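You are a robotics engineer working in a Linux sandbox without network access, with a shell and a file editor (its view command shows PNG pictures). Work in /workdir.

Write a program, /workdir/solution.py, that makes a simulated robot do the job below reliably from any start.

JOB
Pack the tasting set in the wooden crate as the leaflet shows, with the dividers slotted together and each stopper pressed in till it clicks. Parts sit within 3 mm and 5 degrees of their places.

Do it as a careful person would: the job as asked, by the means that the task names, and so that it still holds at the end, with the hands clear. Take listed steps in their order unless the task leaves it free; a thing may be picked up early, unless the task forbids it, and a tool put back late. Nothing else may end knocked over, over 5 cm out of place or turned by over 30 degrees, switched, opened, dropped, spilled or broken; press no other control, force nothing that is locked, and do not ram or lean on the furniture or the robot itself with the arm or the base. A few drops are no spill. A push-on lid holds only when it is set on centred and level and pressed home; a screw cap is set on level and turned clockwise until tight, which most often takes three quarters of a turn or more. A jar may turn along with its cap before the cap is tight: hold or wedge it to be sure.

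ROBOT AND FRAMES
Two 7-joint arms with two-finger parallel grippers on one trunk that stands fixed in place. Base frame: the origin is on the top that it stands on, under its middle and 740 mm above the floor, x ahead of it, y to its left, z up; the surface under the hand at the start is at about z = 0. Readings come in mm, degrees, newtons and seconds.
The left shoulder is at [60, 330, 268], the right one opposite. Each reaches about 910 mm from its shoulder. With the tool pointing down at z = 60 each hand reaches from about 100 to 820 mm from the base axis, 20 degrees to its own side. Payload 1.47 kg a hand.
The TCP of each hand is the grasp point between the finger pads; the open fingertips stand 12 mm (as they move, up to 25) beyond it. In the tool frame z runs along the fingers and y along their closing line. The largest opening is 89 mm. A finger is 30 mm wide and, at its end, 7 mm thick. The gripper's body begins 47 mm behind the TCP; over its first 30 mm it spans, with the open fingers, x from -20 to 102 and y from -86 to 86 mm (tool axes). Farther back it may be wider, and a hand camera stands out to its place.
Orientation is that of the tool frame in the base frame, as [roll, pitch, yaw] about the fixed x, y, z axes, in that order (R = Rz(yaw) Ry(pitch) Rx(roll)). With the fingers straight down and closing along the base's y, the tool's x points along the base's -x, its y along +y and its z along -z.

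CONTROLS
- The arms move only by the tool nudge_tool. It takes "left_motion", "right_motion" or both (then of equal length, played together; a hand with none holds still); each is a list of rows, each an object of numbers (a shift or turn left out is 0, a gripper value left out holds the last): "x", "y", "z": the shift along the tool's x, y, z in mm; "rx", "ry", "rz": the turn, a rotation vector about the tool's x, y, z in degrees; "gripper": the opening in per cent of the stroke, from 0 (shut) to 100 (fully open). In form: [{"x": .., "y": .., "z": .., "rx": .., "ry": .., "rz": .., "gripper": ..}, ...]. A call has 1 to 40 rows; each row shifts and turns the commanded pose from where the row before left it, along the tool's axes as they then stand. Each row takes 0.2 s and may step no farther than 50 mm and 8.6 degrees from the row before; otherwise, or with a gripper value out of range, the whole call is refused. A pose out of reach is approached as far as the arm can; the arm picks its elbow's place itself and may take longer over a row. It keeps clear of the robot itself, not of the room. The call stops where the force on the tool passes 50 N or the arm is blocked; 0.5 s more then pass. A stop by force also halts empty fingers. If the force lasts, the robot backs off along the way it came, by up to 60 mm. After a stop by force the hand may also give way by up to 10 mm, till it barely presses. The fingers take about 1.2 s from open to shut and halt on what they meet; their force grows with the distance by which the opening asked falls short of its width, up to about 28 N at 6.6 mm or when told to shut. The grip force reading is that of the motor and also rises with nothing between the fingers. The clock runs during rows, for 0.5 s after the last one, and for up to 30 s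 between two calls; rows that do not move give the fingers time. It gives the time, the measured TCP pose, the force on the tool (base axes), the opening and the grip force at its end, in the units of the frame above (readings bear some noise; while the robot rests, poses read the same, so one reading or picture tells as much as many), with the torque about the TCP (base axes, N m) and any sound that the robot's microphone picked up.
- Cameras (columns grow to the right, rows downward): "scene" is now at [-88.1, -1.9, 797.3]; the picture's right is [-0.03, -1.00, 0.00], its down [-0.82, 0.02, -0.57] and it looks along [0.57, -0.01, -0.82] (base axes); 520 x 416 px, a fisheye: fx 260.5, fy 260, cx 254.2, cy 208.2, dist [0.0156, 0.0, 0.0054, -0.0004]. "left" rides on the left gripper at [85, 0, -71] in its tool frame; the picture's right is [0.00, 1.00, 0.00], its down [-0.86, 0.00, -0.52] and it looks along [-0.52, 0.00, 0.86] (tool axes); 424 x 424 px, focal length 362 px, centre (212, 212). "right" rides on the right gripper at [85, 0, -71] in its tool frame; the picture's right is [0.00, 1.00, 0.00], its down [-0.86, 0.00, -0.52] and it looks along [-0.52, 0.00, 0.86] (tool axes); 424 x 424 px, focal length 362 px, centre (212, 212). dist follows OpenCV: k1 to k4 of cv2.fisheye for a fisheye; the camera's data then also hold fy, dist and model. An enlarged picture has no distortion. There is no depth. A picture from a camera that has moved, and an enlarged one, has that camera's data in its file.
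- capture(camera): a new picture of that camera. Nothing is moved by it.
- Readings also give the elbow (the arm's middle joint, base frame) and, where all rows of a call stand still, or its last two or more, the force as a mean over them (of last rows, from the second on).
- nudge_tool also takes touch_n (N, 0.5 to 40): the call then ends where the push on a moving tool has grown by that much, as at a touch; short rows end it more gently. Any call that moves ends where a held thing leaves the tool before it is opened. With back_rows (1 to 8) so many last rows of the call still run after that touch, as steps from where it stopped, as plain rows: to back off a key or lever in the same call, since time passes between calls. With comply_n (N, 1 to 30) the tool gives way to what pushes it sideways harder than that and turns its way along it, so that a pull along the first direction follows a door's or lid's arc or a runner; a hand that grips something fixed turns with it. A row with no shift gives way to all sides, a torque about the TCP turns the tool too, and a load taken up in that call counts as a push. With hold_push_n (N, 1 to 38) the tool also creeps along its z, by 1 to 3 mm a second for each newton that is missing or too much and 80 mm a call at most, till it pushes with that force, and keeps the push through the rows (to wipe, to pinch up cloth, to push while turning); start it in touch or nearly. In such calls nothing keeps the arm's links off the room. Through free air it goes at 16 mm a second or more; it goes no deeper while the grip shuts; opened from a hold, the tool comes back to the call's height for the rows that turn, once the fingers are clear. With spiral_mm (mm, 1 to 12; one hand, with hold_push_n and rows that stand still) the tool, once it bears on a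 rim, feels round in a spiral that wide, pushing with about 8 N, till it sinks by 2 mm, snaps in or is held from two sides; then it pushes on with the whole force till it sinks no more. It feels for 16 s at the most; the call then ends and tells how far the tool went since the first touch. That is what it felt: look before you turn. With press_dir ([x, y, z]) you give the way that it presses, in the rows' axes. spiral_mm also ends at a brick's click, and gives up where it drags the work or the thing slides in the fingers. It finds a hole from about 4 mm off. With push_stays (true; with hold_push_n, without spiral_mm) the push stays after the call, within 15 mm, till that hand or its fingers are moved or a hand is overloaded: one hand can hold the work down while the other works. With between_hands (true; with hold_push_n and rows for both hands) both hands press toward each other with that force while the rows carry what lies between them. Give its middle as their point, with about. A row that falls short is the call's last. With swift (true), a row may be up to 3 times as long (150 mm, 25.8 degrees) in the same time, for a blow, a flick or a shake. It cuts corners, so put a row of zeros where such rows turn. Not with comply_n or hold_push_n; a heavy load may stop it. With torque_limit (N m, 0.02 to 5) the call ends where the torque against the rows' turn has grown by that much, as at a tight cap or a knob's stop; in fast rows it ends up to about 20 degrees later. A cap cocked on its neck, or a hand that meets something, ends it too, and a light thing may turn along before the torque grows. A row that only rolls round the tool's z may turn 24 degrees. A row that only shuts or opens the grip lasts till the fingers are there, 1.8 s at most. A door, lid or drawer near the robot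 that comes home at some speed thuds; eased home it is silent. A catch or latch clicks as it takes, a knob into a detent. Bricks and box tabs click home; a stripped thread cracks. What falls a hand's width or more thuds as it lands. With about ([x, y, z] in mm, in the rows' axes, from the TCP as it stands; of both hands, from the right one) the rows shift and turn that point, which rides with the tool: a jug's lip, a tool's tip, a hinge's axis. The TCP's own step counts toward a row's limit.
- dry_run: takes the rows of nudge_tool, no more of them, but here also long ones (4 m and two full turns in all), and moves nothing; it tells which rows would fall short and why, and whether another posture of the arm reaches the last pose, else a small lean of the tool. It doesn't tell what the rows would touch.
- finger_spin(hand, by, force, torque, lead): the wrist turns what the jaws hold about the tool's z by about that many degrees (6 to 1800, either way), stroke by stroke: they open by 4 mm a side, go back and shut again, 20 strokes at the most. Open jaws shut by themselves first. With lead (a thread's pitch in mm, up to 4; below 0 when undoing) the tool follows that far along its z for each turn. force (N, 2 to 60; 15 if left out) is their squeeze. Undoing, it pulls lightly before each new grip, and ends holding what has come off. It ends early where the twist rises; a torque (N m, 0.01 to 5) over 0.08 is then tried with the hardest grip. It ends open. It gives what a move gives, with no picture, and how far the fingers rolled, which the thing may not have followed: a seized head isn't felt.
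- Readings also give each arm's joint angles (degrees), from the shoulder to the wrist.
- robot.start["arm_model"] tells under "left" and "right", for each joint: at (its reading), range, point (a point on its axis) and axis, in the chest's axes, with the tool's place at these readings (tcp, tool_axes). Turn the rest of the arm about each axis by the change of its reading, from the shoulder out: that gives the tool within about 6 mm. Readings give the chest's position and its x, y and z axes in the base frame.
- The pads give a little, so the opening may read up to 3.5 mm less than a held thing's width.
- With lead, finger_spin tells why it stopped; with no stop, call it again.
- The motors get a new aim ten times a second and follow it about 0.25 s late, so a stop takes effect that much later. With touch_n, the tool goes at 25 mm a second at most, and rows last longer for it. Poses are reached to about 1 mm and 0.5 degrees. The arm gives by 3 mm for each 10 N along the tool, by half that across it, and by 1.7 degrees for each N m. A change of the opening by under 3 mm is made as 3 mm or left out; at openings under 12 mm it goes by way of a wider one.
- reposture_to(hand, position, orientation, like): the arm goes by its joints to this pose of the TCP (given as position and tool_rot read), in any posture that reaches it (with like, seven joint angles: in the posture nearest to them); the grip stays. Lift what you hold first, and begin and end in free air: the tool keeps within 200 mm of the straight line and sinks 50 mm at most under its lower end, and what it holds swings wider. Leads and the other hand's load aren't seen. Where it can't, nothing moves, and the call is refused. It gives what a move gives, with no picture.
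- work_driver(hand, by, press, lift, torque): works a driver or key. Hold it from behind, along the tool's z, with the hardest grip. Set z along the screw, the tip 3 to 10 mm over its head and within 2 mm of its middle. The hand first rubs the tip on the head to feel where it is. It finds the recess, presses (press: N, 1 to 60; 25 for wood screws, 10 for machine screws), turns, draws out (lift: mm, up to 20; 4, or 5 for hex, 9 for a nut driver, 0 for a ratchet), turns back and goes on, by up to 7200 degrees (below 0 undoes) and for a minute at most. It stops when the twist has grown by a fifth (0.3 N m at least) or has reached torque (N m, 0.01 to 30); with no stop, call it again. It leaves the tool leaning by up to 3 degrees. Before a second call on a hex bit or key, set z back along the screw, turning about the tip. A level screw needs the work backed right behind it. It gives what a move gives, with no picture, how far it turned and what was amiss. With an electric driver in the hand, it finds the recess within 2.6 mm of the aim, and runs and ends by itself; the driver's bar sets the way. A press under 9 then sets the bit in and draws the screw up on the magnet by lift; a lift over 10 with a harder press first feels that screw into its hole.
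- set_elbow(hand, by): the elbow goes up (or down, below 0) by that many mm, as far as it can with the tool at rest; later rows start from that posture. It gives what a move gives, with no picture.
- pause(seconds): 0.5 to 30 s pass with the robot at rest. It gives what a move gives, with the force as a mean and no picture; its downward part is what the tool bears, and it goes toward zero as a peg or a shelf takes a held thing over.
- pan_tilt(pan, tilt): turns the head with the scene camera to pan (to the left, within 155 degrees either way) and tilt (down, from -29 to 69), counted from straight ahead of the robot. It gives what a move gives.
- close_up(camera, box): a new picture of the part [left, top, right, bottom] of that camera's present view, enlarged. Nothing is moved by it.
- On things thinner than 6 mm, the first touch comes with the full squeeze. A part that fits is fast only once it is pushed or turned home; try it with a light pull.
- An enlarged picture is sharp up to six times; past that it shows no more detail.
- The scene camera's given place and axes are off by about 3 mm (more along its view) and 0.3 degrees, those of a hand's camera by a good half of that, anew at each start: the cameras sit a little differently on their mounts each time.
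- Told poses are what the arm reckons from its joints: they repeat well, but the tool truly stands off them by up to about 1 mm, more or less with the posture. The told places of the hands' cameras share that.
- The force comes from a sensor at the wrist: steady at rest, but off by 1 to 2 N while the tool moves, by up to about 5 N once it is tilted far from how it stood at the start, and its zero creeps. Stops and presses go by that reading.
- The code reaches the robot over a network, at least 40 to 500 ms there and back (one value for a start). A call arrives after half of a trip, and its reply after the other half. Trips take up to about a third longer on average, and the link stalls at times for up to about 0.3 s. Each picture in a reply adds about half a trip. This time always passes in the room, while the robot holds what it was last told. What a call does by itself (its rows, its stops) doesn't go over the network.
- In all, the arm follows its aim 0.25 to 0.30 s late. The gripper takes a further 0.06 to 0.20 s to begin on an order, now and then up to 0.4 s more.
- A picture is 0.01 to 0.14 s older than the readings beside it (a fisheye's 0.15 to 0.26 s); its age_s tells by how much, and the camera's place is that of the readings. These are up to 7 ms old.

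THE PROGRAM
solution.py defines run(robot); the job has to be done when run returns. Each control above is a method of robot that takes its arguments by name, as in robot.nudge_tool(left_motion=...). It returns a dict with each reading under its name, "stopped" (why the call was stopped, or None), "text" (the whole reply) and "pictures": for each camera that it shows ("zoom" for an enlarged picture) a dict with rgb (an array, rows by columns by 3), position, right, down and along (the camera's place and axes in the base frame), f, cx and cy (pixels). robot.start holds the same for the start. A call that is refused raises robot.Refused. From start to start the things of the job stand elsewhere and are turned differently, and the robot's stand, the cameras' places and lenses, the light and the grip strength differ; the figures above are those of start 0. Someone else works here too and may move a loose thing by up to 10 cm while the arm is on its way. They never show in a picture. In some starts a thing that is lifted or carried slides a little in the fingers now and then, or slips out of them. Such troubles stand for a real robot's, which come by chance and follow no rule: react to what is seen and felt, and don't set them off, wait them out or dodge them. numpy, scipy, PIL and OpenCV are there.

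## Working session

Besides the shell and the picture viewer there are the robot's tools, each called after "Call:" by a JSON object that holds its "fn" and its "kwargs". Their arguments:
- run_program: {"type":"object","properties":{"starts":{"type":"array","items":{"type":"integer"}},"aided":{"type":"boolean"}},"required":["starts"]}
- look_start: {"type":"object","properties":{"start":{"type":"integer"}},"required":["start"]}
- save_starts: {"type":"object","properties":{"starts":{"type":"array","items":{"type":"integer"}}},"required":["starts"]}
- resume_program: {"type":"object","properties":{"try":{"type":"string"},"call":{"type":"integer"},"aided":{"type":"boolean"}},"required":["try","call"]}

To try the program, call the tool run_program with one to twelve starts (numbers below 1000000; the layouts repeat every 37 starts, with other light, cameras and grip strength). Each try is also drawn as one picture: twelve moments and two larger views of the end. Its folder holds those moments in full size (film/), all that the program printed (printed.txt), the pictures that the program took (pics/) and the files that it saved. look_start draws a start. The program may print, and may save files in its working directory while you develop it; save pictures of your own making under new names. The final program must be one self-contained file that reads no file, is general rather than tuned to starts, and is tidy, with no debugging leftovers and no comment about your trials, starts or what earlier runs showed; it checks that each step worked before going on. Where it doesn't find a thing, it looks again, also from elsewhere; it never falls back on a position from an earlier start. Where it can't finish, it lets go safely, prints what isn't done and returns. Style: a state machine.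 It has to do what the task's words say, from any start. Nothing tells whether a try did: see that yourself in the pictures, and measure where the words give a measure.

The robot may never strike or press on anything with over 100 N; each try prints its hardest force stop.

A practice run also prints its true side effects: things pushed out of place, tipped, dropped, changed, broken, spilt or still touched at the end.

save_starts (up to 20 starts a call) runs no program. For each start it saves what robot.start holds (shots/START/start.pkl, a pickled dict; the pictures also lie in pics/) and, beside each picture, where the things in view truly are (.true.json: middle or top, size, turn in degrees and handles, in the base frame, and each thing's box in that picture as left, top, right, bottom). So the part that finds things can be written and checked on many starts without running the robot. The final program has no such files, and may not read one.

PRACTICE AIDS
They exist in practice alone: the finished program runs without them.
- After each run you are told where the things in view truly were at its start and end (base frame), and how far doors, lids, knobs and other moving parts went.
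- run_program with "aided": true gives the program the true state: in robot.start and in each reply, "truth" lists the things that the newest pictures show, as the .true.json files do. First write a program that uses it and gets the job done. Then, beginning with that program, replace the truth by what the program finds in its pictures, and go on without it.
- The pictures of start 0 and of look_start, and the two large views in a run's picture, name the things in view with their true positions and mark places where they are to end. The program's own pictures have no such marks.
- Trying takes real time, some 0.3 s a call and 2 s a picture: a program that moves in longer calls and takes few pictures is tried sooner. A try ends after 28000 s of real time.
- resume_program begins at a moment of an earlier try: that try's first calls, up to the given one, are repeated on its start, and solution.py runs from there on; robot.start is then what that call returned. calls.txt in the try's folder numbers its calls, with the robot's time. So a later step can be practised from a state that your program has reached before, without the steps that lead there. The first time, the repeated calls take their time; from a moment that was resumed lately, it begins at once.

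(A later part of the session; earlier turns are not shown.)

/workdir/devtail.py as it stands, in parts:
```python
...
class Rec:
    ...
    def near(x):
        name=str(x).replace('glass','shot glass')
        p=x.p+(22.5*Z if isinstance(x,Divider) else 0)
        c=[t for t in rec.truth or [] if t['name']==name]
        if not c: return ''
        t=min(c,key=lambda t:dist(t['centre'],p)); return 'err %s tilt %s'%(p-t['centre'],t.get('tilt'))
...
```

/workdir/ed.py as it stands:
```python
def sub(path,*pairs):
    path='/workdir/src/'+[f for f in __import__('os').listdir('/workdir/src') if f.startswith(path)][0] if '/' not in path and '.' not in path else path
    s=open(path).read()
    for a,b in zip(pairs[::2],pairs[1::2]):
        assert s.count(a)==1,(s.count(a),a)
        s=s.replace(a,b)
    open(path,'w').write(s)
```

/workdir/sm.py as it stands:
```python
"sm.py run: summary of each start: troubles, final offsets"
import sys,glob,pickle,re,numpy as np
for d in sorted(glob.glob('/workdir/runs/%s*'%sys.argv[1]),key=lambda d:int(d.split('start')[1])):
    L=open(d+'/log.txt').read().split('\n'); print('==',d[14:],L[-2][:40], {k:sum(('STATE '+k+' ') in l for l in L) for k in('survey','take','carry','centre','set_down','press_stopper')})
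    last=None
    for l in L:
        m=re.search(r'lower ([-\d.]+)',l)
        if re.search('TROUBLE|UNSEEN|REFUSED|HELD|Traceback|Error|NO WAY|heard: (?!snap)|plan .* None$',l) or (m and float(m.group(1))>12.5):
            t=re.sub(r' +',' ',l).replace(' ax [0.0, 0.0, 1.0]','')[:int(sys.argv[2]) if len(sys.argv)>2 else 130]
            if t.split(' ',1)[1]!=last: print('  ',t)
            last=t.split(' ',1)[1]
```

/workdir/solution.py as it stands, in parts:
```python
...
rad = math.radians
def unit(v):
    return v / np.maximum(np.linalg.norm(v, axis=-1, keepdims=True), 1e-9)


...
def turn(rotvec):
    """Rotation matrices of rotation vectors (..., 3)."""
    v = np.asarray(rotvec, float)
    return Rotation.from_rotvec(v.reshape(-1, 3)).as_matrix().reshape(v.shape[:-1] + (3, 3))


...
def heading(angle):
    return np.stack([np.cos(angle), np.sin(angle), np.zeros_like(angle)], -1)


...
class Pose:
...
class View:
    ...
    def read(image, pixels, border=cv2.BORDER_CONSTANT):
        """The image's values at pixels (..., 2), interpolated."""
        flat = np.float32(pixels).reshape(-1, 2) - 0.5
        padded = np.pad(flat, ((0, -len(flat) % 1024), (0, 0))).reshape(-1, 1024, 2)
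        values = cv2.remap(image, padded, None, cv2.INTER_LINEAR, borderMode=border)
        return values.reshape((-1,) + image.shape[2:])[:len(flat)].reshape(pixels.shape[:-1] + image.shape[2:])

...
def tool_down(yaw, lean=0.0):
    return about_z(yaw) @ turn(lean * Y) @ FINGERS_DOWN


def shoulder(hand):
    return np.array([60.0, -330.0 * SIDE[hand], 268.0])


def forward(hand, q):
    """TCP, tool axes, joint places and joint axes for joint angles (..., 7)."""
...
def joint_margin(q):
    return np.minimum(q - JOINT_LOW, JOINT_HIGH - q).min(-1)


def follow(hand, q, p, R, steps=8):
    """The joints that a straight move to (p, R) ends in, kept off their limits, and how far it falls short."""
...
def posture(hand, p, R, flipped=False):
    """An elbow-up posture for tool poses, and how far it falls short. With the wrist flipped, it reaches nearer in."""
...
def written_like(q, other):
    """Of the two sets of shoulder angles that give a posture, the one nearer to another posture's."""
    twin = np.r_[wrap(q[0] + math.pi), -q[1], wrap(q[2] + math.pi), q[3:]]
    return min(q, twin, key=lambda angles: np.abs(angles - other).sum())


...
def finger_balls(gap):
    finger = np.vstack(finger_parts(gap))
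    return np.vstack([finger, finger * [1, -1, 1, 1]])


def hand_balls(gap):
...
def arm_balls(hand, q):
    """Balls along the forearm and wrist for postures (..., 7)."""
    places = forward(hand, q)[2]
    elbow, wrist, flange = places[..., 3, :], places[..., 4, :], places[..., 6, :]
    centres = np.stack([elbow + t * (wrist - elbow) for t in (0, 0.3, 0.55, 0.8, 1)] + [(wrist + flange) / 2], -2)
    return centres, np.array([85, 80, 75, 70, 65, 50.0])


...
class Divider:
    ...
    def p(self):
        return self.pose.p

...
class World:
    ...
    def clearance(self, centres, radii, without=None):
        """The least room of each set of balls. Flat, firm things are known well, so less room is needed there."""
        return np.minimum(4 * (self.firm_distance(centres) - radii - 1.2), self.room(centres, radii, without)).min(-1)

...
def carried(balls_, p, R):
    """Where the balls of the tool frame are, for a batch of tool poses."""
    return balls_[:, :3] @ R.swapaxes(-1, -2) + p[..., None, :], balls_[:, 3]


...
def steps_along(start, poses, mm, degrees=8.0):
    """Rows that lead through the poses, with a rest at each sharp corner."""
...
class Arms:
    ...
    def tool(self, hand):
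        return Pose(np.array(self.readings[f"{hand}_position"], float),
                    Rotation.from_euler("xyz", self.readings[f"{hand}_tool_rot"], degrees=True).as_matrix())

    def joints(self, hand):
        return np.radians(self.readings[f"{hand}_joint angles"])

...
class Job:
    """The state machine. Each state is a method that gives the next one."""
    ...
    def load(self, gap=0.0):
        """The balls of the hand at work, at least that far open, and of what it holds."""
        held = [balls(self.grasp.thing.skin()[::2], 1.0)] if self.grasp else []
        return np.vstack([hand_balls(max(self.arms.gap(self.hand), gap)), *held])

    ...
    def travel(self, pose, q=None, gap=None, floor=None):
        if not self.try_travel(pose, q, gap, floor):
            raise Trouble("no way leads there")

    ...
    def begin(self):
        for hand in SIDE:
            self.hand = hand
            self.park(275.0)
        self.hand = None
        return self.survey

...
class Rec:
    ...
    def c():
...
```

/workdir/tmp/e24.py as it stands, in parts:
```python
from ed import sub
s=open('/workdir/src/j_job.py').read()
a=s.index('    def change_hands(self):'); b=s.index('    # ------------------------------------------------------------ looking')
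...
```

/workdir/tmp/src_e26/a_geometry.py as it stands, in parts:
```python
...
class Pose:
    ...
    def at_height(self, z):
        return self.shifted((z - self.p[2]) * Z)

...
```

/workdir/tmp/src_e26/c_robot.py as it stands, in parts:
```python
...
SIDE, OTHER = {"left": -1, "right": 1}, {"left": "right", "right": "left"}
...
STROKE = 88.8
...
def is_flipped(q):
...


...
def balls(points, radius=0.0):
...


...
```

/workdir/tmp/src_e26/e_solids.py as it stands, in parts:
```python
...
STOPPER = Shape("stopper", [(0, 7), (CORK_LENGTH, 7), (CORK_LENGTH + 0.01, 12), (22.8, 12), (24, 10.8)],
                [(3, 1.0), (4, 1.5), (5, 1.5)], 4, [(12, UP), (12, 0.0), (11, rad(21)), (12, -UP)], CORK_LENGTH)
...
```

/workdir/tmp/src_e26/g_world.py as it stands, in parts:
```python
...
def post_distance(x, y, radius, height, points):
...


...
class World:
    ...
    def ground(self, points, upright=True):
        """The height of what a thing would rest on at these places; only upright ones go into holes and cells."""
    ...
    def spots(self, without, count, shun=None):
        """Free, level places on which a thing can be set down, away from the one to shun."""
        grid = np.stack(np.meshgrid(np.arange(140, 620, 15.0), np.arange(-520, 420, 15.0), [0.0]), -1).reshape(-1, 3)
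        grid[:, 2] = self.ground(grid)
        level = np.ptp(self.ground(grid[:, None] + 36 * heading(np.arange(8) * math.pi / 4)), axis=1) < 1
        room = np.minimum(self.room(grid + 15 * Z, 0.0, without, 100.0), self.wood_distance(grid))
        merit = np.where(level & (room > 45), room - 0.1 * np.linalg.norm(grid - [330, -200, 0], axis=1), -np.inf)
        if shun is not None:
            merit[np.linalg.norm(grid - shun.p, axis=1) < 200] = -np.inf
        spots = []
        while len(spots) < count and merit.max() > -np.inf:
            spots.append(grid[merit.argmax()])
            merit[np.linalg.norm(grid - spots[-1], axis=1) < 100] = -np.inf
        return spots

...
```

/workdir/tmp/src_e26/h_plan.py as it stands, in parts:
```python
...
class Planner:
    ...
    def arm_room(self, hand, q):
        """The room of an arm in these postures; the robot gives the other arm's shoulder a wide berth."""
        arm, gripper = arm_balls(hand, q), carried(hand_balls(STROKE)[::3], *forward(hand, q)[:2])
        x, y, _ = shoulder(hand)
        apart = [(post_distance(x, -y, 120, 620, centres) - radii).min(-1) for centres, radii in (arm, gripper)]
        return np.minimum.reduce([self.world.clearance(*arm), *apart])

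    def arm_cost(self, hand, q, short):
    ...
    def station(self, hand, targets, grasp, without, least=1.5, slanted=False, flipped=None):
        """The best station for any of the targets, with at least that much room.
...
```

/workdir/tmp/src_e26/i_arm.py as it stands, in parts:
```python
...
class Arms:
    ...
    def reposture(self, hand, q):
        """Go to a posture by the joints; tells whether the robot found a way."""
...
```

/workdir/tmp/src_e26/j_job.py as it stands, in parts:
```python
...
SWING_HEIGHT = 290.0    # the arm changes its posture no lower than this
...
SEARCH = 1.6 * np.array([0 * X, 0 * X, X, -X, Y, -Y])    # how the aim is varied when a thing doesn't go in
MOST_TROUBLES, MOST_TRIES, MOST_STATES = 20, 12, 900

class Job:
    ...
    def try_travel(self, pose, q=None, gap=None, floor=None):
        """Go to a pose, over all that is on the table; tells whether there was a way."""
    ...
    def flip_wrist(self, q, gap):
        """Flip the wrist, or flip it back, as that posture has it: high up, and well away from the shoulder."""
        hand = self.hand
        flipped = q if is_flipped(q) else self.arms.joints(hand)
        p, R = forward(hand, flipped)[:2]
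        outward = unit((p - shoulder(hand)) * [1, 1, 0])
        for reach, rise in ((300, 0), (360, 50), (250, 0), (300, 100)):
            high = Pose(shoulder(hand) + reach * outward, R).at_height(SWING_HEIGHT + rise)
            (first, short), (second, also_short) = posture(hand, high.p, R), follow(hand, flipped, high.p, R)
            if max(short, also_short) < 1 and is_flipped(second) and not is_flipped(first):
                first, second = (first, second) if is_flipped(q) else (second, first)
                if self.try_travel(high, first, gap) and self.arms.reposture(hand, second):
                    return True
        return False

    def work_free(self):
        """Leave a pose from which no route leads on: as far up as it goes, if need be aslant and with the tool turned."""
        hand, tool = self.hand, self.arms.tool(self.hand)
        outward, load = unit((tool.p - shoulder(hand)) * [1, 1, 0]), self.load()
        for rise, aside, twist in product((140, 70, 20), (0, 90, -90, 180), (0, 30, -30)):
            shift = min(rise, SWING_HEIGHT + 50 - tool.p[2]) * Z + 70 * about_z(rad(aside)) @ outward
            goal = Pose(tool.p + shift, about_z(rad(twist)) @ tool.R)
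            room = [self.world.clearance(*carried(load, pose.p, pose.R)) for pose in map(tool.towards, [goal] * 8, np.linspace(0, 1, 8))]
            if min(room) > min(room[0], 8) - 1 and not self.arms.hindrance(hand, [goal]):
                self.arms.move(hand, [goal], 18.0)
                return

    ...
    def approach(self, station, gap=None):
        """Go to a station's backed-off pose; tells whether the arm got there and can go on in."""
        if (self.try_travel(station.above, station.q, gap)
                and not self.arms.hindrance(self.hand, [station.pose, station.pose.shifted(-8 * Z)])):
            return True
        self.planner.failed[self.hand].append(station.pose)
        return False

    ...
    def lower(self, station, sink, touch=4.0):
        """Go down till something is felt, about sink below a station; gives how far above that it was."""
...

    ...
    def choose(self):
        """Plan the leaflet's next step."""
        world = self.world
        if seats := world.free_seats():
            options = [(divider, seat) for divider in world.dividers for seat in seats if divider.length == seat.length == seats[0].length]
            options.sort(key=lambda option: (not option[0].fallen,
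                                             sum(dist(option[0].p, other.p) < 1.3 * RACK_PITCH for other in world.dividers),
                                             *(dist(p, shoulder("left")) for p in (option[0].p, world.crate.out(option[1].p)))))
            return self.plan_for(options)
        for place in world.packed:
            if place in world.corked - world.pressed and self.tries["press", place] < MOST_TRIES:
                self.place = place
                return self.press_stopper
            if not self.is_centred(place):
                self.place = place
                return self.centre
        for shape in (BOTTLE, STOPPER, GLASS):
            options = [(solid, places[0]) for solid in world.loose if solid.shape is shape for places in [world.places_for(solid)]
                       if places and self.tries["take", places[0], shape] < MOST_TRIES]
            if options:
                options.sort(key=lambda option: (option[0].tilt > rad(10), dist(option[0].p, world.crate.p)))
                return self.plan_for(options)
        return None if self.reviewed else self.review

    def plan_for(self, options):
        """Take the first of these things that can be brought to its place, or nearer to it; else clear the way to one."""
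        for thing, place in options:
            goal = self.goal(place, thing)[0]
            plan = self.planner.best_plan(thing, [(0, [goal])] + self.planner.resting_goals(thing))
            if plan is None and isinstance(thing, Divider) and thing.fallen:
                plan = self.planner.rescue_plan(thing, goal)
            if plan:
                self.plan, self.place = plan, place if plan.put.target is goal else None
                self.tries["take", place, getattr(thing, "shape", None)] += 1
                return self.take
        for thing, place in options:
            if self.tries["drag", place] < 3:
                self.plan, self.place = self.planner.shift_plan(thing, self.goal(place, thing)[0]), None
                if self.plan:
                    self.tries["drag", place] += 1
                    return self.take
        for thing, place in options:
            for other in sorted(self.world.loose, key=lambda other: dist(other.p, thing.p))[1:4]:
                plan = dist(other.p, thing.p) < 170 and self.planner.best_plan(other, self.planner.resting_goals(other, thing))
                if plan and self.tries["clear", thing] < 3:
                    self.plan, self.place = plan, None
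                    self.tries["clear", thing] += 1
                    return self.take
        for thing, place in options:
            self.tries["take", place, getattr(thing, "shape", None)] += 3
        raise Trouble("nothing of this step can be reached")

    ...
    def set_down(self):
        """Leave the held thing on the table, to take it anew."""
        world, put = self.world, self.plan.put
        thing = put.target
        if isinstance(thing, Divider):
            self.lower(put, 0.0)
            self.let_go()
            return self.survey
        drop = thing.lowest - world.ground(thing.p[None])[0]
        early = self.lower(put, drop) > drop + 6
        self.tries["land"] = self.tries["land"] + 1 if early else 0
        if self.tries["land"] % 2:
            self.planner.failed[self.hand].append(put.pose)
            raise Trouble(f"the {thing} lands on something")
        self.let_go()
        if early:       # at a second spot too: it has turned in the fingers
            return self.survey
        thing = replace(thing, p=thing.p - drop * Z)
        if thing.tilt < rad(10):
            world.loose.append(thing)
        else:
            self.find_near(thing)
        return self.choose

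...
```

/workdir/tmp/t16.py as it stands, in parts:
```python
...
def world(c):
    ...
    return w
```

View /workdir/runs/035_start101/film.png

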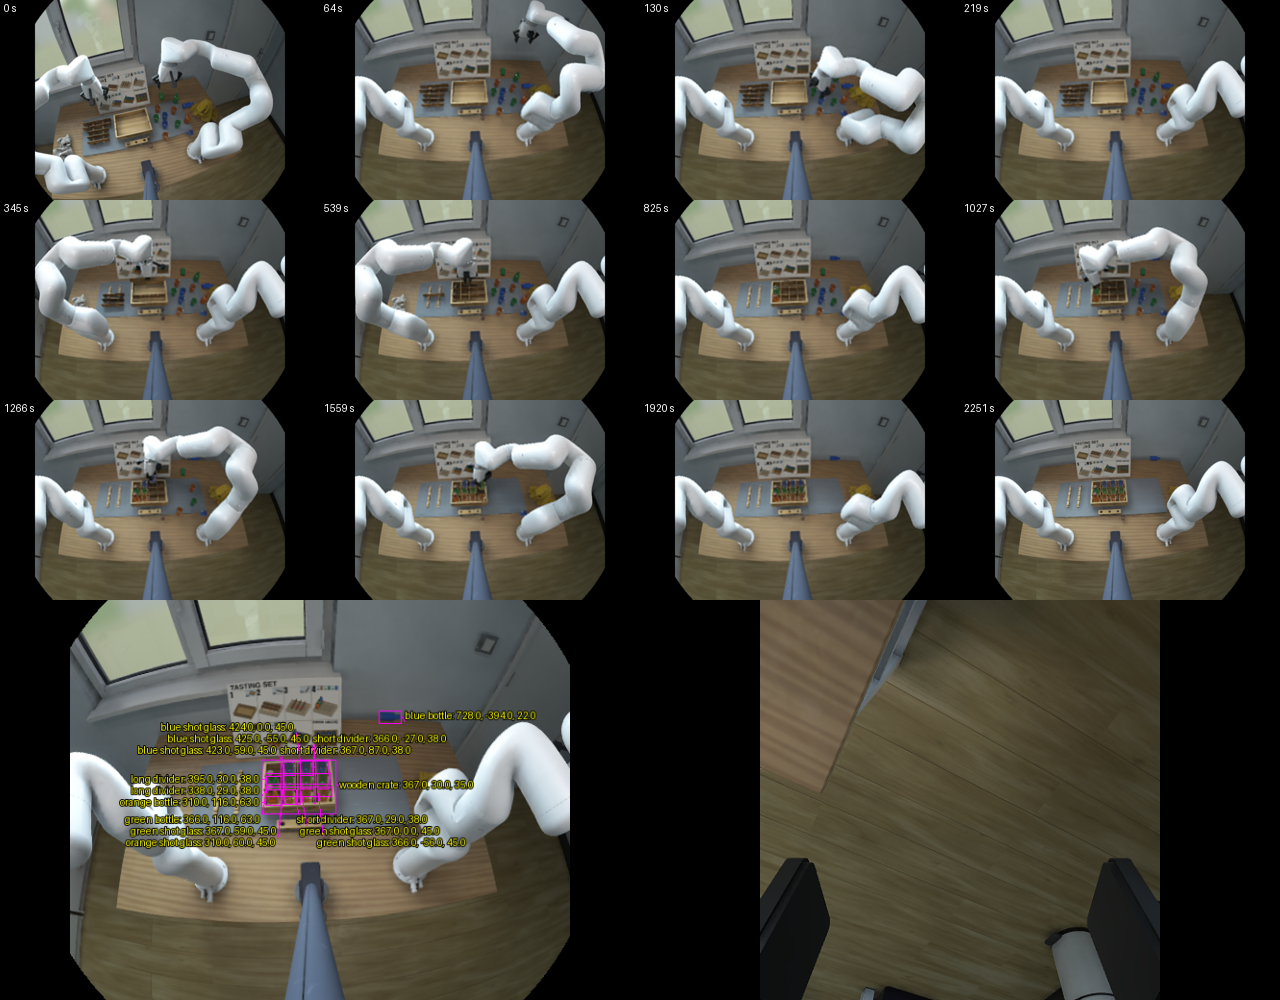

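```bash
cd /workdir && cat build.py && python3 - <<'E'
import pickle
first,calls=pickle.load(open('/workdir/runs/035_start105/calls.pkl','rb'))
for i in (500,508): print(calls[i][2]['text'][:600], {k:v for k,v in calls[i][2].items() if k not in('text','pictures','truth')})
print(calls[507][2]['right_joint angles'],calls[507][2]['right_position'],calls[507][2]['right_tool_rot'])
E
cat > tmp/probe_tail.py <<'E'

def run(robot):
    import pickle
    job=Job(robot); job.begin(); hand=job.hand='right'; arms=job.arms
    rng=np.random.default_rng(int(robot.start['left_position'][0]*10)); N=6000
    az=rng.uniform(-1.4,1.4,N); r=rng.uniform(85,230,N); p=shoulder(hand)*[1,1,0]+r[:,None]*heading(az)+rng.uniform(25,110,N)[:,None]*Z
    R=turn(heading(rng.uniform(0,6.3,N))*rng.uniform(0,1.1,N)[:,None])@tool_down(rng.uniform(0,6.3,N))
    room=job.world.clearance(*carried(hand_balls(52),p,R)); k=room>-5; p,R=p[k],R[k]
    q0,s0=posture(hand,p,R,False); q1,s1=posture(hand,p,R,True)
    ok0=(s0<1)&(joint_margin(q0)>rad(5)); ok1=(s1<1)&(joint_margin(q1)>rad(5))
    out=[]
    for fl,ok,q in ((False,ok0,q0),(True,ok1,q1)):
        home=Pose(np.array([330.,-330,200]),tool_down(rad(180 if not fl else 180)))
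        job.travel(home,posture(hand,home.p,home.R,fl)[0],52)
        t=arms.tool(hand); qs=arms.joints(hand)
        for i in np.nonzero(ok)[0][:350]:
            knots=np.linspace(written_like(qs,q[i]),follow(hand,q[i],p[i]+[0,0,60]+120*unit((p[i]-shoulder(hand))*[1,1,0]),R[i])[0],8)[1:]
            poses=[Pose(a,b) for a,b in zip(*forward(hand,knots)[:2])]+[Pose(p[i],R[i])]
            rows=[x for x in steps_along(t,poses,4000,170) if x]
            try: text=robot.dry_run(right_motion=rows)['text']
            except robot.Refused as e: text='REFUSED'
            out.append((fl,p[i],R[i],q[i],len(rows),text))
    pickle.dump(out,open('probe.pkl','wb'))
E
python3 build.py final && cat tmp/probe_tail.py >> solution.py
```

```text
"build.py [final] [KEY=VALUE ...]"
import sys,glob
s=''.join(open(f).read().rstrip('\n')+'\n' for f in sorted(glob.glob('/workdir/src/*.py')))
import re
s=re.sub(r'\n+(# -{60,})',r'\n\n\n\1',s)
if 'final' not in sys.argv:
    s+='\n\nOPT=dict(%s)\n'%','.join(a for a in sys.argv[1:] if '=' in a)+open('/workdir/devtail.py').read()
open('/workdir/solution.py','w').write(s); compile(s,'solution.py','exec'); print(len(s.splitlines()),'lines')
right hand would fall short: row 14 (row 14: the arm would meet the robot's body; short by 3.0 mm and 0.0 degrees; no clear posture reaches the last pose from here; it does with the tool turned by [-10.0, 10.0, 5.0] degrees about the base axes) {'stopped': None, 'right hand would fall short': "row 14 (row 14: the arm would meet the robot's body; short by 3.0 mm and 0.0 degrees; no clear posture reaches the last pose from here; it does with the tool turned by [-10.0, 10.0, 5.0] degrees about the base axes)"}
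right hand would fall short: row 1, 2 (row 1: the arm would meet the robot's body; short by 28.0 mm and 0.0 degrees; no clear posture reaches the last pose from here) {'stopped': None, 'right hand would fall short': "row 1, 2 (row 1: the arm would meet the robot's body; short by 28.0 mm and 0.0 degrees; no clear posture reaches the last pose from here)"}
[53.6, -17.7, -63.2, 154.9, 159.5, -50.9, -78.8] [181.7, -388.5, 100.7] [164.9, 1.0, -92.3]
2670 lines
```

Call:
{"fn": "run_program", "kwargs": {"starts": [29], "aided": true}}

```text
start 29: the program ran to its end; ended at 101 s after 726 calls; force stops 0; side effects: none; picture: runs/036_start29/film.png
truly, at the start (base frame, mm): wooden crate middle [315.0, 130.0, 35.0], turned -90.0 degrees; long divider middle [355.0, 398.0, 32.0], turned -90.0 degrees; long divider middle [395.0, 398.0, 32.0], turned -90.0 degrees; short divider middle [235.0, 390.0, 32.0], turned -90.0 degrees; short divider middle [275.0, 390.0, 32.0], turned -90.0 degrees; short divider middle [315.0, 390.0, 32.0], turned -90.0 degrees; blue bottle middle [306.0, -267.0, 57.0], turned -148.0 degrees; blue shot glass middle [220.0, -42.0, 39.0], turned 90.0 degrees; blue shot glass middle [307.0, -106.0, 39.0], turned 90.0 degrees; blue shot glass middle [508.0, -200.0, 20.0], turned -105.0 degrees; green bottle middle [384.0, -247.0, 57.0], turned 77.0 degrees; green shot glass middle [95.0, -115.0, 20.0], turned 76.0 degrees; green shot glass middle [326.0, -47.0, 39.0], turned -5.0 degrees; green shot glass middle [377.0, -136.0, 39.0], turned 150.0 degrees; orange bottle middle [203.0, -246.0, 57.0], turned 133.0 degrees; orange shot glass middle [394.0, -42.0, 39.0], turned 90.0 degrees
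truly, at the end (base frame, mm): wooden crate middle [315.0, 130.0, 35.0], turned -90.0 degrees; long divider middle [355.0, 398.0, 32.0], turned -90.0 degrees; long divider middle [395.0, 398.0, 32.0], turned -90.0 degrees; short divider middle [235.0, 390.0, 32.0], turned -90.0 degrees; short divider middle [275.0, 390.0, 32.0], turned -90.0 degrees; short divider middle [315.0, 390.0, 32.0], turned -90.0 degrees; blue bottle middle [306.0, -267.0, 57.0], turned -148.0 degrees; blue shot glass middle [220.0, -42.0, 39.0], turned 90.0 degrees; blue shot glass middle [307.0, -106.0, 39.0], turned 90.0 degrees; blue shot glass middle [508.0, -200.0, 20.0], turned -105.0 degrees; green bottle middle [384.0, -247.0, 57.0], turned 77.0 degrees; green shot glass middle [95.0, -115.0, 20.0], turned 76.0 degrees; green shot glass middle [326.0, -47.0, 39.0], turned -5.0 degrees; green shot glass middle [377.0, -136.0, 39.0], turned 150.0 degrees; orange bottle middle [203.0, -246.0, 57.0], turned 133.0 degrees; orange shot glass middle [394.0, -42.0, 39.0], turned 90.0 degrees
```

```bash
cd /workdir && python3 build.py most=10; cat > tmp/t20.py <<'E'
__name__='x'
exec(open('/workdir/solution.py').read())
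import re
out=pickle.load(open('/workdir/runs/036_start29/probe.pkl','rb'))
def cls(n,t):
    if 'every row' in t: return 'ok'
    m=re.search(r'row (\d+): ([^;]*);',t)
    if not m: return 'other'
    return ('last ' if int(m.group(1))==n else 'early ')+m.group(2)[:32]+(' NOCLEAR' if 'no clear' in t else ' another' if 'another' in t else '')
print(Counter((o[0],cls(o[4],o[5])) for o in out).most_common(14))
S=shoulder('right')
for fl in (False,True):
    D=[o for o in out if o[0]==fl and (cls(o[4],o[5])=='ok' or cls(o[4],o[5]).startswith("last the arm would meet the robot"))]
    y=np.array([cls(o[4],o[5])=='ok' for o in D]); p,R,q=(np.array([o[k] for o in D]) for k in (1,2,3))
    hb=hand_balls(52); c,r=carried(hb,p,R); c2,r2=arm_balls('right',q)
    rad_=lambda c: np.hypot(c[...,0]-S[0],c[...,1]-S[1])
    d=rad_(c)-r; nf=len(finger_balls(52))
    parts={'fingers':d[:,:nf].min(1),'body':d[:,nf:nf+40].min(1),'back':d[:,nf+40:nf+44].min(1),'cam':d[:,nf+44:nf+47].min(1),'wrist':d[:,nf+47:].min(1),'fw':(rad_(c2)-r2)[:,4],'fl':(rad_(c2)-r2)[:,5],'tcp':rad_(p),'q4':np.degrees(q[:,3])}
    print(fl,len(y),y.sum())
    for k,v in parts.items(): print('  ',k,'ok',np.percentile(v[y],[0,2,10,50]),'bad',np.percentile(v[~y],[10,50,90,100]) if (~y).any() else '')
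E
python3 tmp/t20.py
```

```text
2783 lines
[((False, 'ok'), 324), ((True, 'ok'), 305), ((True, "last the arm would meet the robot's b NOCLEAR"), 40), ((False, "last the arm would meet the robot's b NOCLEAR"), 23), ((True, "early the arm would meet the robot's b another"), 4), ((False, "early the arm would meet the robot's b another"), 2), ((False, "last the arm would meet the robot's b another"), 1), ((True, "last the arm would meet the robot's b another"), 1)]
False 348 324
   fingers ok [ 65.7  78.8  94.7 146.8] bad [ 61.7  69.8  77.1 130.9]
   body ok [ 82.5  97.6 119.8 166.8] bad [ 84.2 100.7 112.  147.6]
   back ok [ 79.8 114.7 143.2 208.6] bad [108.7 145.2 179.5 204.2]
   cam ok [ 61.4  81.2 114.9 205.8] bad [ 68.8 151.2 198.4 203.2]
   wrist ok [112.  139.1 154.4 202.7] bad [140.4 159.6 175.  191.6]
   fw ok [ 72.7  87.9  97.9 156.5] bad [107.2 140.3 162.3 180.3]
   fl ok [101.7 122.9 132.3 181.2] bad [121.7 147.  162.1 182.7]
   tcp ok [ 98.5 113.2 131.2 191.9] bad [ 98.1 108.6 128.2 205.1]
   q4 ok [130.9 136.  144.6 163.2] bad [162.7 167.2 171.6 173.6]
True 346 305
   fingers ok [ 68.6  73.6  90.7 136.9] bad [ 62.7  68.5  96.6 118.5]
   body ok [ 64.6  74.6  93.8 140. ] bad [ 65.9  81.6 110.1 117.4]
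   back ok [ 69.4  80.5 105.3 185. ] bad [ 73.8 133.3 170.8 180.9]
   cam ok [ 60.   72.8  97.9 181.2] bad [ 70.4 138.9 166.1 195.4]
   wrist ok [ 59.8  68.6  86.3 157.5] bad [ 72.8 101.4 164.8 191.6]
   fw ok [ 92.4 107.8 130.1 222.7] bad [115.8 179.8 244.9 266. ]
   fl ok [ 89.6 100.5 117.9 193.1] bad [ 99.1 146.8 201.5 224.4]
   tcp ok [105.5 119.3 138.3 187.7] bad [107.6 119.1 157.3 195.5]
   q4 ok [110.5 115.3 129.7 150.5] bad [144.4 159.1 169.9 173.5]
```

```bash
cd /workdir && cat > tmp/t21.py <<'E'
exec(open('/workdir/tmp/t20.py').read().split('print(Counter')[0])
S=shoulder('right')
D=[o for o in out if (cls(o[4],o[5])=='ok' or cls(o[4],o[5]).startswith("last the arm would meet the robot"))]
y=np.array([cls(o[4],o[5])=='ok' for o in D]); fl,p,R,q=(np.array([o[k] for o in D]) for k in (0,1,2,3))
rad_=lambda c: np.hypot(c[...,0]-S[0],c[...,1]-S[1])
# search single points in the tool frame whose radial distance separates best, greedily
grid=np.array([(x,yy,z) for x in (-40,-20,0,20,40,60,85,100) for yy in (0,25,50,75) for z in (20,0,-25,-50,-75,-100,-130,-160,-200,-240)],float)
F=np.minimum(rad_(grid@R.swapaxes(-1,-2)+p[:,None]),rad_((grid*[1,-1,1])@R.swapaxes(-1,-2)+p[:,None]))
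names=[str(g) for g in grid]+['-q4']; F=np.column_stack([F,-np.degrees(q[:,3])])
left=np.ones(len(y),bool)
for it in range(5):
    best=(0,)
    for j in range(F.shape[1]):
        o=np.argsort(F[left,j]); gain=np.cumsum(np.where(y[left][o],-1,1)); k=gain.argmax()
        if gain[k]>best[0]: best=(gain[k],j,F[left,j][o][k]+.01)
    if best[0]==0: break
    m=left&(F[:,best[1]]<best[2]); print(names[best[1]],'<%.0f'%best[2],'bad',(m&~y).sum(),'ok',(m&y).sum()); left&=~m
print('remaining bad',(left&~y).sum())
for i in np.nonzero(left&~y)[0]: print(fl[i],'r %.0f z %.0f'%(rad_(p[i]),p[i,2]),np.degrees(q[i]).round(),re.search('short by [\d.]+',D[i][5]).group(0))
E
python3 tmp/t21.py 2>&1 | grep -v Warn
```

```text
  for i in np.nonzero(left&~y)[0]: print(fl[i],'r %.0f z %.0f'%(rad_(p[i]),p[i,2]),np.degrees(q[i]).round(),re.search('short by [\d.]+',D[i][5]).group(0))
[  0.  25. -25.] <115 bad 54 ok 13
[  0.  50. -50.] <93 bad 2 ok 0
[ 40.   0. -50.] <106 bad 2 ok 0
[ -40.    0. -100.] <90 bad 1 ok 0
[ -20.   50. -240.] <56 bad 1 ok 0
remaining bad 5
False r 205 z 88 [ 90. -21.  20. 170. -38.  62. 169.] short by 123.0
True r 168 z 50 [108.  27. -46. 163. 153. -29.   5.] short by 6.0
True r 150 z 26 [ 61. -15. -30. 171. 148. -19. 156.] short by 11.0
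True r 180 z 36 [157.   5. -49. 161. 148. -27. -17.] short by 78.0
True r 157 z 55 [ 59. -41. -83. 163. 158. -30.  80.] short by 10.0
```

```bash
cd /workdir && cat > tmp/t22.py <<'E'
import pickle,glob,numpy as np
np.set_printoptions(precision=0,suppress=True,linewidth=200)
seen=set()
for f in sorted(glob.glob('/workdir/runs/0[23]*/calls.pkl')):
    if f.split('/')[-2][:3] < '026': continue
    first,calls=pickle.load(open(f,'rb')); last=first
    for nm,kw,r in calls:
        if nm=='reposture_to':
            h=kw['hand']; q0=np.array(last[h+'_joint angles']); q1=np.array(kw['like'])
            if (abs(q0[4])>125)!=(abs(q1[4])>125):
                ok=not isinstance(r,str); key=(h,ok,tuple((q0/25).round()),tuple((q1/25).round()))
                if key not in seen: print(f.split('/')[-2][:3],h[0],'ok ' if ok else 'NO ',q0,q1,np.array(kw['position']),'' if not ok else 'got %s'%(abs(np.array(r[h+'_joint angles'])-q1).max().round()))
                seen.add(key)
        if isinstance(r,dict) and 'left_joint angles' in r: last=r
E
python3 tmp/t22.py | sed 's/\. / /g; s/  */ /g; s/\.\]/]/g' | head -50
```

```text
026 l ok [ 0 -35 -3 138 -2 78 -91] [ 81 -20 -66 114 161 -76 111] [360 345 290] got 3.0
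026 l ok [127 -26 -67 114 155 -78 68] [ 37 -35 -0 138 0 77 -143] [300 150 290] got 1.0
026 l ok [-10 -35 -4 138 -2 77 78] [ 70 -22 -67 114 160 -76 -79] [350 407 290] got 1.0
026 l ok [ 113 -24 -67 114 158 -77 -127] [ 25 -35 -0 138 0 77 25] [331 202 290] got 1.0
026 r ok [-56 -36 -15 142 22 77 80] [ 30 -50 -65 118 160 -71 -54] [ 241 -569 290] got 2.0
026 r ok [ 38 -46 -44 131 155 -56 -11] [-31 -55 -5 157 22 60 122] [ 337 -444 290] got 1.0
026 r ok [ 5 -35 -4 138 -3 77 -133] [ 81 -19 -66 113 162 -75 66] [ 360 -334 290] got 3.0
026 r ok [121 -25 -67 114 156 -78 106] [ 32 -36 -0 138 0 77 -103] [ 315 -172 290] got 1.0
026 l ok [ -1 -36 -1 138 -1 77 -92] [ 83 -22 -67 114 160 -76 113] [360 342 290] got 3.0
027 l ok [137 -30 -66 115 152 -79 79] [ 44 -35 0 138 -0 77 -136] [274 120 290] got 1.0
027 r ok [ 58 -55 -26 147 133 -29 -150] [ 19 -63 -8 170 33 17 -45] [ 410 -245 340] got 1.0
027 l ok [-22 -36 6 138 3 77 72] [ 71 -22 -67 114 160 -76 -80] [350 407 290] got 1.0
027 l ok [ 112 -23 -67 114 158 -77 -128] [ 25 -35 0 138 -0 77 25] [332 203 290] got 1.0
027 r ok [-23 -30 -4 134 10 83 58] [ 76 -35 -75 110 160 -81 -86] [ 343 -429 290] got 3.0
027 r ok [ 30 -66 -45 150 161 -15 157] [ 3 -65 -21 171 72 14 -96] [ 413 -403 340] got 2.0
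027 l ok [ -7 -37 13 138 8 78 -88] [ 96 -22 -67 114 160 -76 125] [355 277 290] got 3.0
027 l ok [137 -37 -66 115 147 -83 80] [ 39 -35 0 138 -0 77 -141] [295 143 290] got 1.0
027 l ok [ -5 -36 12 138 7 77 -87] [ 96 -22 -67 114 160 -76 126] [355 276 290] got 3.0
028 l ok [105 -22 -89 107 162 -84 112] [ -2 -26 0 130 -0 86 -92] [360 340 290] got 1.0
029 l ok [ 50 -42 -41 131 146 -63 -67] [-20 -55 -2 155 8 59 66] [347 419 290] got 1.0
030 l NO [ 50 -38 -45 127 148 -66 -73] [-23 -51 -2 152 7 63 64] [342 432 290] 
030 l ok [ 65 -30 -60 107 151 -71 -80] [-22 -37 -2 136 7 64 64] [398 453 340] got 0.0
030 l ok [ 1 -37 -14 138 -9 78 -99] [ 66 -21 -66 114 160 -76 96] [345 424 290] got 2.0
030 l ok [116 -23 -67 114 158 -77 56] [ 29 -36 0 138 -0 77 -151] [321 183 290] got 1.0
030 l ok [ 71 -19 -41 120 162 -68 127] [ 16 -44 1 146 -3 69 -73] [350 254 290] got 1.0
030 l ok [ 24 -37 14 138 8 78 123] [123 -19 -65 114 161 -75 -25] [286 133 290] got 2.0
030 l ok [ 72 -52 -22 147 151 -39 106] [ 30 -76 -3 174 19 41 -122] [305 156 290] got 1.0
030 l ok [-60 -38 17 138 11 78 41] [ 45 -21 -65 114 160 -75 -103] [299 511 290] got 2.0
030 l ok [ 91 -52 -22 148 153 -38 104] [ 50 -76 -3 174 19 41 -122] [230 83 290] got 1.0
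033 l ok [ 84 -41 -52 125 140 -76 135] [ -4 -46 -0 148 1 67 -94] [360 347 290] got 2.0
034 l ok [109 -20 -63 118 148 -79 27] [ -7 -42 26 141 4 74 163] [346 240 290] got 1.0
035 r ok [ -1 -24 7 129 -3 88 -8] [ 119 -22 -93 106 157 -88 -161] [ 360 -313 290] got 5.0
035 r ok [136 -44 -82 106 166 -84 -90] [ 25 -21 -5 129 20 92 48] [ 300 -150 290] got 0.0
035 l ok [124 -25 -67 114 157 -77 -25] [ 36 -35 0 138 -0 77 126] [303 154 290] got 3.0
035 l ok [ 130 -29 -67 114 153 -79 -109] [ 38 -35 0 138 -0 77 38] [296 145 290] got 0.0
035 l NO [138 -31 -66 115 151 -80 80] [ 44 -35 0 138 -0 77 -136] [274 120 290] 
035 l ok [161 -30 -86 93 150 -90 76] [ 44 -23 0 121 -0 82 -136] [317 78 340] got 0.0
035 r ok [-32 -19 -15 127 17 93 45] [ 72 -50 -81 104 162 -87 -90] [ 315 -488 290] got 3.0
035 r ok [ 115 3 -130 112 168 -76 21] [ -11 -32 -3 136 -16 82 -158] [ 331 -459 290] got 1.0
035 r NO [ 53 -42 43 140 -11 76 95] [147 3 -38 118 146 -80 -54] [111 -34 290] 
035 r NO [ 94 -39 15 145 -27 89 115] [151 -7 -34 128 144 -84 -44] [103 -84 290] 
035 r NO [136 -39 -16 143 -39 102 -47] [151 -7 -34 128 144 -84 136] [103 -84 290] 
035 r ok [ 60 -66 -18 143 139 -45 -152] [ 4 -81 -3 167 32 42 -41] [ 352 -259 390] got 0.0
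035 l ok [-23 -37 16 138 10 78 78] [ 83 -22 -67 114 160 -76 -67] [360 343 290] got 1.0
035 r ok [-24 -37 15 138 9 78 108] [ 79 -19 -66 113 162 -75 -40] [ 359 -349 290] got 0.0
035 r ok [133 -28 -67 114 154 -78 -59] [ 43 -36 -0 138 0 77 89] [ 281 -127 290] got 4.0
```

```bash
cd /workdir && cat > tmp/e27.py <<'E'
from ed import sub
s=open('/workdir/src/j_job.py').read()
a=s.index('        flipped = q if is_flipped(q) else'); b=s.index('    def work_free(self):')
s=s[:a]+'''        near = Pose(*forward(hand, q if is_flipped(q) else self.arms.joints(hand))[:2])
        x, y, _ = near.p - shoulder(hand)
        outward = heading(np.clip(math.atan2(y, x), -rad(45), rad(45)))
        for twist, (reach, rise) in product((180, 120, 240), ((300, 0), (360, 50))):
            high = Pose(shoulder(hand) + reach * outward, tool_down(near.yaw + rad(twist))).at_height(SWING_HEIGHT + rise)
            (first, short), (second, also_short) = (posture(hand, high.p, high.R, is_flipped(q) == after) for after in (False, True))
            if max(short, also_short) < 1 and is_flipped(second) == is_flipped(q) != is_flipped(first):
                if self.try_travel(high, first, gap) and self.arms.reposture(hand, second):
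                    return True
        return False

'''+s[b:]
open('/workdir/src/j_job.py','w').write(s)
sub('j','''        self.planner.failed[self.hand].append(station.pose)
        return False''','''        self.planner.failed[self.hand] += [station.pose] * 2
        return False''',
'''        for thing, place in options:
            self.tries["take", place, getattr(thing, "shape", None)] += 3
''','''        for thing, place in options:
            self.tries["take", place, getattr(thing, "shape", None)] += MOST_TRIES // 3
        self.planner.failed = {hand: [] for hand in SIDE}
''','= 20, 12, 900','= 25, 24, 1200',
'''self.tries["press", place] < MOST_TRIES:''','''self.tries["press", place] < 8:''',
'''early = self.lower(put, drop) > drop + 6''','''early = self.lower(put, drop) > drop + (6 if thing.tilt < rad(10) or thing.shape is STOPPER else 3.5)''')
sub('h','''        """The room of an arm in these postures; the robot gives the other arm's shoulder a wide berth."""
        arm, gripper = arm_balls(hand, q), carried(hand_balls(STROKE)[::3], *forward(hand, q)[:2])
        x, y, _ = shoulder(hand)
        apart = [(post_distance(x, -y, 120, 620, centres) - radii).min(-1) for centres, radii in (arm, gripper)]
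        return np.minimum.reduce([self.world.clearance(*arm), *apart])
''','''        """The room of an arm in these postures; the robot gives the shoulders a wide berth, the other arm's most of all."""
        (p, R), (x, y, _), arm = forward(hand, q)[:2], shoulder(hand), arm_balls(hand, q)
        parts = (-y, 120, arm), (-y, 120, carried(hand_balls(STROKE)[::3], p, R)), (y, 64, carried(GUARDED, p, R))
        apart = [(post_distance(x, side, radius, 620, centres) - radii).min(-1) for side, radius, (centres, radii) in parts]
        return np.minimum.reduce([self.world.clearance(*arm), *apart])
''','''READY =''','''GUARDED = balls(np.array([[0, 25, -25], [0, -25, -25]]), 48.0)      # the fingers, as the robot keeps them off its body
READY =''')
sub('g','''        level = np.ptp(self.ground(grid[:, None] + 36 * heading(np.arange(8) * math.pi / 4)), axis=1) < 1
''','''        around = np.vstack([radius * heading(np.arange(24) * math.pi / 12) for radius in (25, 50)])
        level = np.ptp(self.ground(grid[:, None] + around), axis=1) < 1
''')
E
python3 tmp/e27.py; grep -n "def balls" -A4 src/*.py; grep -n "def yaw" -A3 src/a*.py;  grep -n "def heading" -A3 src/a*.py; python3 sm.py 035_start95 150;  python3 sm.py 035_start109 150; grep "orange bottle" runs/035_start109/log.txt | sed 's/  */ /g' | cut -c1-200 | head -20
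```

```text
src/c_robot.py:92:def balls(points, radius=0.0):
src/c_robot.py-93-    return np.column_stack([points, np.broadcast_to(radius, len(points))])
src/c_robot.py-94-
src/c_robot.py-95-
src/c_robot.py-96-def finger_parts(gap):
--
src/h_plan.py:135:def balls_apart(some, others):
src/h_plan.py-136-    return (cdist(some[:, :3], others[:, :3]) - some[:, 3:] - others[:, 3]).min()
src/h_plan.py-137-
src/h_plan.py-138-
src/h_plan.py-139-class Planner:
100:    def yaw(self):
101-        return math.atan2(self.R[1, 0], self.R[0, 0])
102-
103-
59:def heading(angle):
60-    return np.stack([np.cos(angle), np.sin(angle), np.zeros_like(angle)], -1)
61-
62-
== 035_start95 1530/2528   REPOSTURE right {'survey': 4, 'take': 36, 'carry': 34, 'centre': 3, 'set_down': 7, 'press_stopper': 3}
   220/403 lower 44.3 xy [0.6 0.8] F [-1.7, 0.3, 0.4]
   292/525 TROUBLE take stopped in row 5 (left hand): the held thing left the tool; the commanded pose is now the measured one
   391/694 plan blue bottle [ 515.5 -290.5 22.7] ax [1.0, 0.09, 0.04] None
   509/896 HELD orange bottle [ 514.7 -409.2 90.3] ax [-0.01, -1.0, 0.01] changed 0.6 err [-0.3 4.8 -0.7] tilt 90 gap 43.8
   516/907 HELD orange bottle [ 454.8 -504.6 118.7] ax [0.0, -0.0, 1.0] changed 0.6 err [-0.2 -0.6 -4.3] tilt 1 gap 43.8
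   556/975 plan blue bottle [ 515.5 -290.5 22.7] ax [1.0, 0.09, 0.04] None
   610/1078 NO WAY [ 590. -516.7 117.8]
   742/1263 HELD stopper [ 84.8 -114. 80.6] ax [0.02, 0.1, 0.99] changed 3.3 gap 24.1
   749/1270 HELD stopper [316.5 66.5 189.7] changed 3.3 gap 24.1
   764/1287 HELD stopper [315. 65.5 190.6] changed 3.3 gap 24.1
   777/1304 HELD stopper [316.3 67.7 190.1] changed 3.3 gap 24.1
   793/1322 HELD stopper [315.6 64.3 189.9] changed 3.3 gap 24.1
   808/1339 HELD stopper [314.2 65.6 190.1] changed 3.3 gap 24.1
   821/1354 HELD stopper [317.5 65.7 190.3] changed 3.3 gap 24.1
   827/1364 TROUBLE seat_stopper the stopper doesn't go in
   1114/1804 NO WAY [ 220.6 -255.8 150.2]
   1129/1839 TROUBLE take the fingers didn't get hold of the orange glass
   1218/2003 HELD orange glass [257.2 -39.2 123. ] ax [-0.0, -0.0, 1.0] changed 7.3 err [ -0.8 -55.2 78. ] tilt 0 gap 41.3
   1219/2003 TROUBLE carry the orange glass can't be put there as it is held
   1277/2101 TROUBLE take the blue glass isn't seen where it was
   1350/2229 NO WAY [ 260. -220. 150.2]
== 035_start109 1333/1932   REPOSTURE right {'survey': 6, 'take': 35, 'carry': 26, 'centre': 1, 'set_down': 5, 'press_stopper': 3}
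   259/431 lower 40.8 xy [-0.4 0. ] F [-0.4, 0.1, 0.3]
   380/601 TROUBLE take the orange bottle isn't seen where it was
   597/942 HELD orange bottle [ 176.6 -359.5 119.8] ax [-0.23, 0.01, 0.97] changed 0.9 err [-2.4 0.5 -1.2] tilt 15 gap 44.1
   604/950 HELD orange bottle [ 199.8 -415.8 117.7] ax [-0.0, 0.0, 1.0] changed 0.9 err [-3.2 -1.8 -1.3] tilt 2 gap 44.1
   621/969 TROUBLE take the orange bottle isn't seen where it was
   895/1340 UNSEEN orange bottle 1 views q0.00
   1049/1533 NO WAY [ 260.5 -217.7 150.2]
   1149/1675 NO WAY [ 176.8 -208.2 141.2]
 orange bottle [ 180.2 -362.3 50.2] ax [-0.23, -0.01, 0.97] q0.48 err [ 0.2 -0.3 -0.8] tilt 15 
373/591 plan orange bottle [ 180.2 -362.3 50.2] ax [-0.23, -0.01, 0.97] right b-45 w23 c12/10/11 lean 32/45 way [0. 0. 1.] to orange bottle [308.3 114.9 63.5] ax [0.0, 0.0, 1.0]
379/601 fit track orange bottle [ 174.7 -359.9 50.2] ax [-0.23, -0.0, 0.97] moved [-5.4 2.4 0. ] 0deg q0.27 err [-4.3 2.1 -0.8] tilt 15
380/601 fit track orange bottle [ 180.2 -362.3 50.2] ax [-0.23, -0.01, 0.97] moved [0. 0. 0.] 0deg q0.00 err [ 1.2 -0.3 -0.8] tilt 15
380/601 TROUBLE take the orange bottle isn't seen where it was
421/663 plan orange bottle [ 178.8 -362.2 50.2] ax [-0.23, -0.01, 0.97] right b-45 w23 c12/10/11 lean 37/45 way [0. 0. 1.] to orange bottle [309. 114.6 63.5] ax [0.0, 0.0, 1.0]
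427/674 fit track orange bottle [ 178.7 -360.5 50.2] ax [-0.23, -0.0, 0.97] moved [-0.1 1.7 0. ] 0deg q0.32 err [-0.3 1.5 -0.8] tilt 15
428/674 fit track orange bottle [ 178.8 -362.2 50.2] ax [-0.23, -0.01, 0.97] moved [0. 0. 0.] 0deg q0.00 err [-0.2 -0.2 -0.8] tilt 15
428/674 TROUBLE take the orange bottle isn't seen where it was
471/739 plan orange bottle [ 178.9 -362.2 50.2] ax [-0.23, -0.0, 0.97] right b-45 w23 c12/12/11 lean 32/45 way [0. 0. 1.] to orange bottle [308.7 114.6 63.5] ax [0.0, 0.0, 1.0]
475/749 plan orange bottle [ 178.9 -362.2 50.2] ax [-0.23, -0.0, 0.97] right b-45 w23 c12/16/11 lean 43/45 way [0. 0. 1.] to orange bottle [308.7 114.6 63.5] ax [0.0, 0.0, 1.0]
481/761 plan orange bottle [ 178.9 -362.2 50.2] ax [-0.23, -0.0, 0.97] right b-60 w23 c13/11/17 lean 47/60 way [0. 0. 1.] to orange bottle [308.7 114.6 63.5] ax [0.0, 0.0, 1.0]
487/772 fit track orange bottle [ 178.9 -362.2 50.2] ax [-0.23, -0.0, 0.97] moved [0. 0. 0.] 0deg q0.00 err [-0.1 -0.2 -0.8] tilt 15
488/772 fit track orange bottle [ 178.9 -362.2 50.2] ax [-0.23, -0.0, 0.97] moved [0. 0. 0.] 0deg q0.00 err [-0.1 -0.2 -0.8] tilt 15
488/772 TROUBLE take the orange bottle isn't seen where it was
530/834 plan orange bottle [ 178.7 -362.3 50.2] ax [-0.23, 0.0, 0.97] right b-60 w23 c13/12/17 lean 49/60 way [0. 0. 1.] to orange bottle [308.6 114.7 63.5] ax [0.0, 0.0, 1.0]
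535/846 fit track orange bottle [ 178.7 -362.3 50.2] ax [-0.23, 0.0, 0.97] moved [0. 0. 0.] 0deg q0.00 err [-0.3 -0.3 -0.8] tilt 15
536/846 fit track orange bottle [ 178.7 -362.3 50.2] ax [-0.23, 0.0, 0.97] moved [0. 0. 0.] 0deg q0.00 err [-0.3 -0.3 -0.8] tilt 15
536/846 TROUBLE take the orange bottle isn't seen where it was
578/910 plan orange bottle [ 179.2 -361.9 50.2] ax [-0.23, 0.0, 0.97] right b-60 w23 c13/12/17 lean 49/60 way [0. 0. 1.] to orange bottle [308.9 114.4 63.5] ax [0.0, 0.0, 1.0]
```

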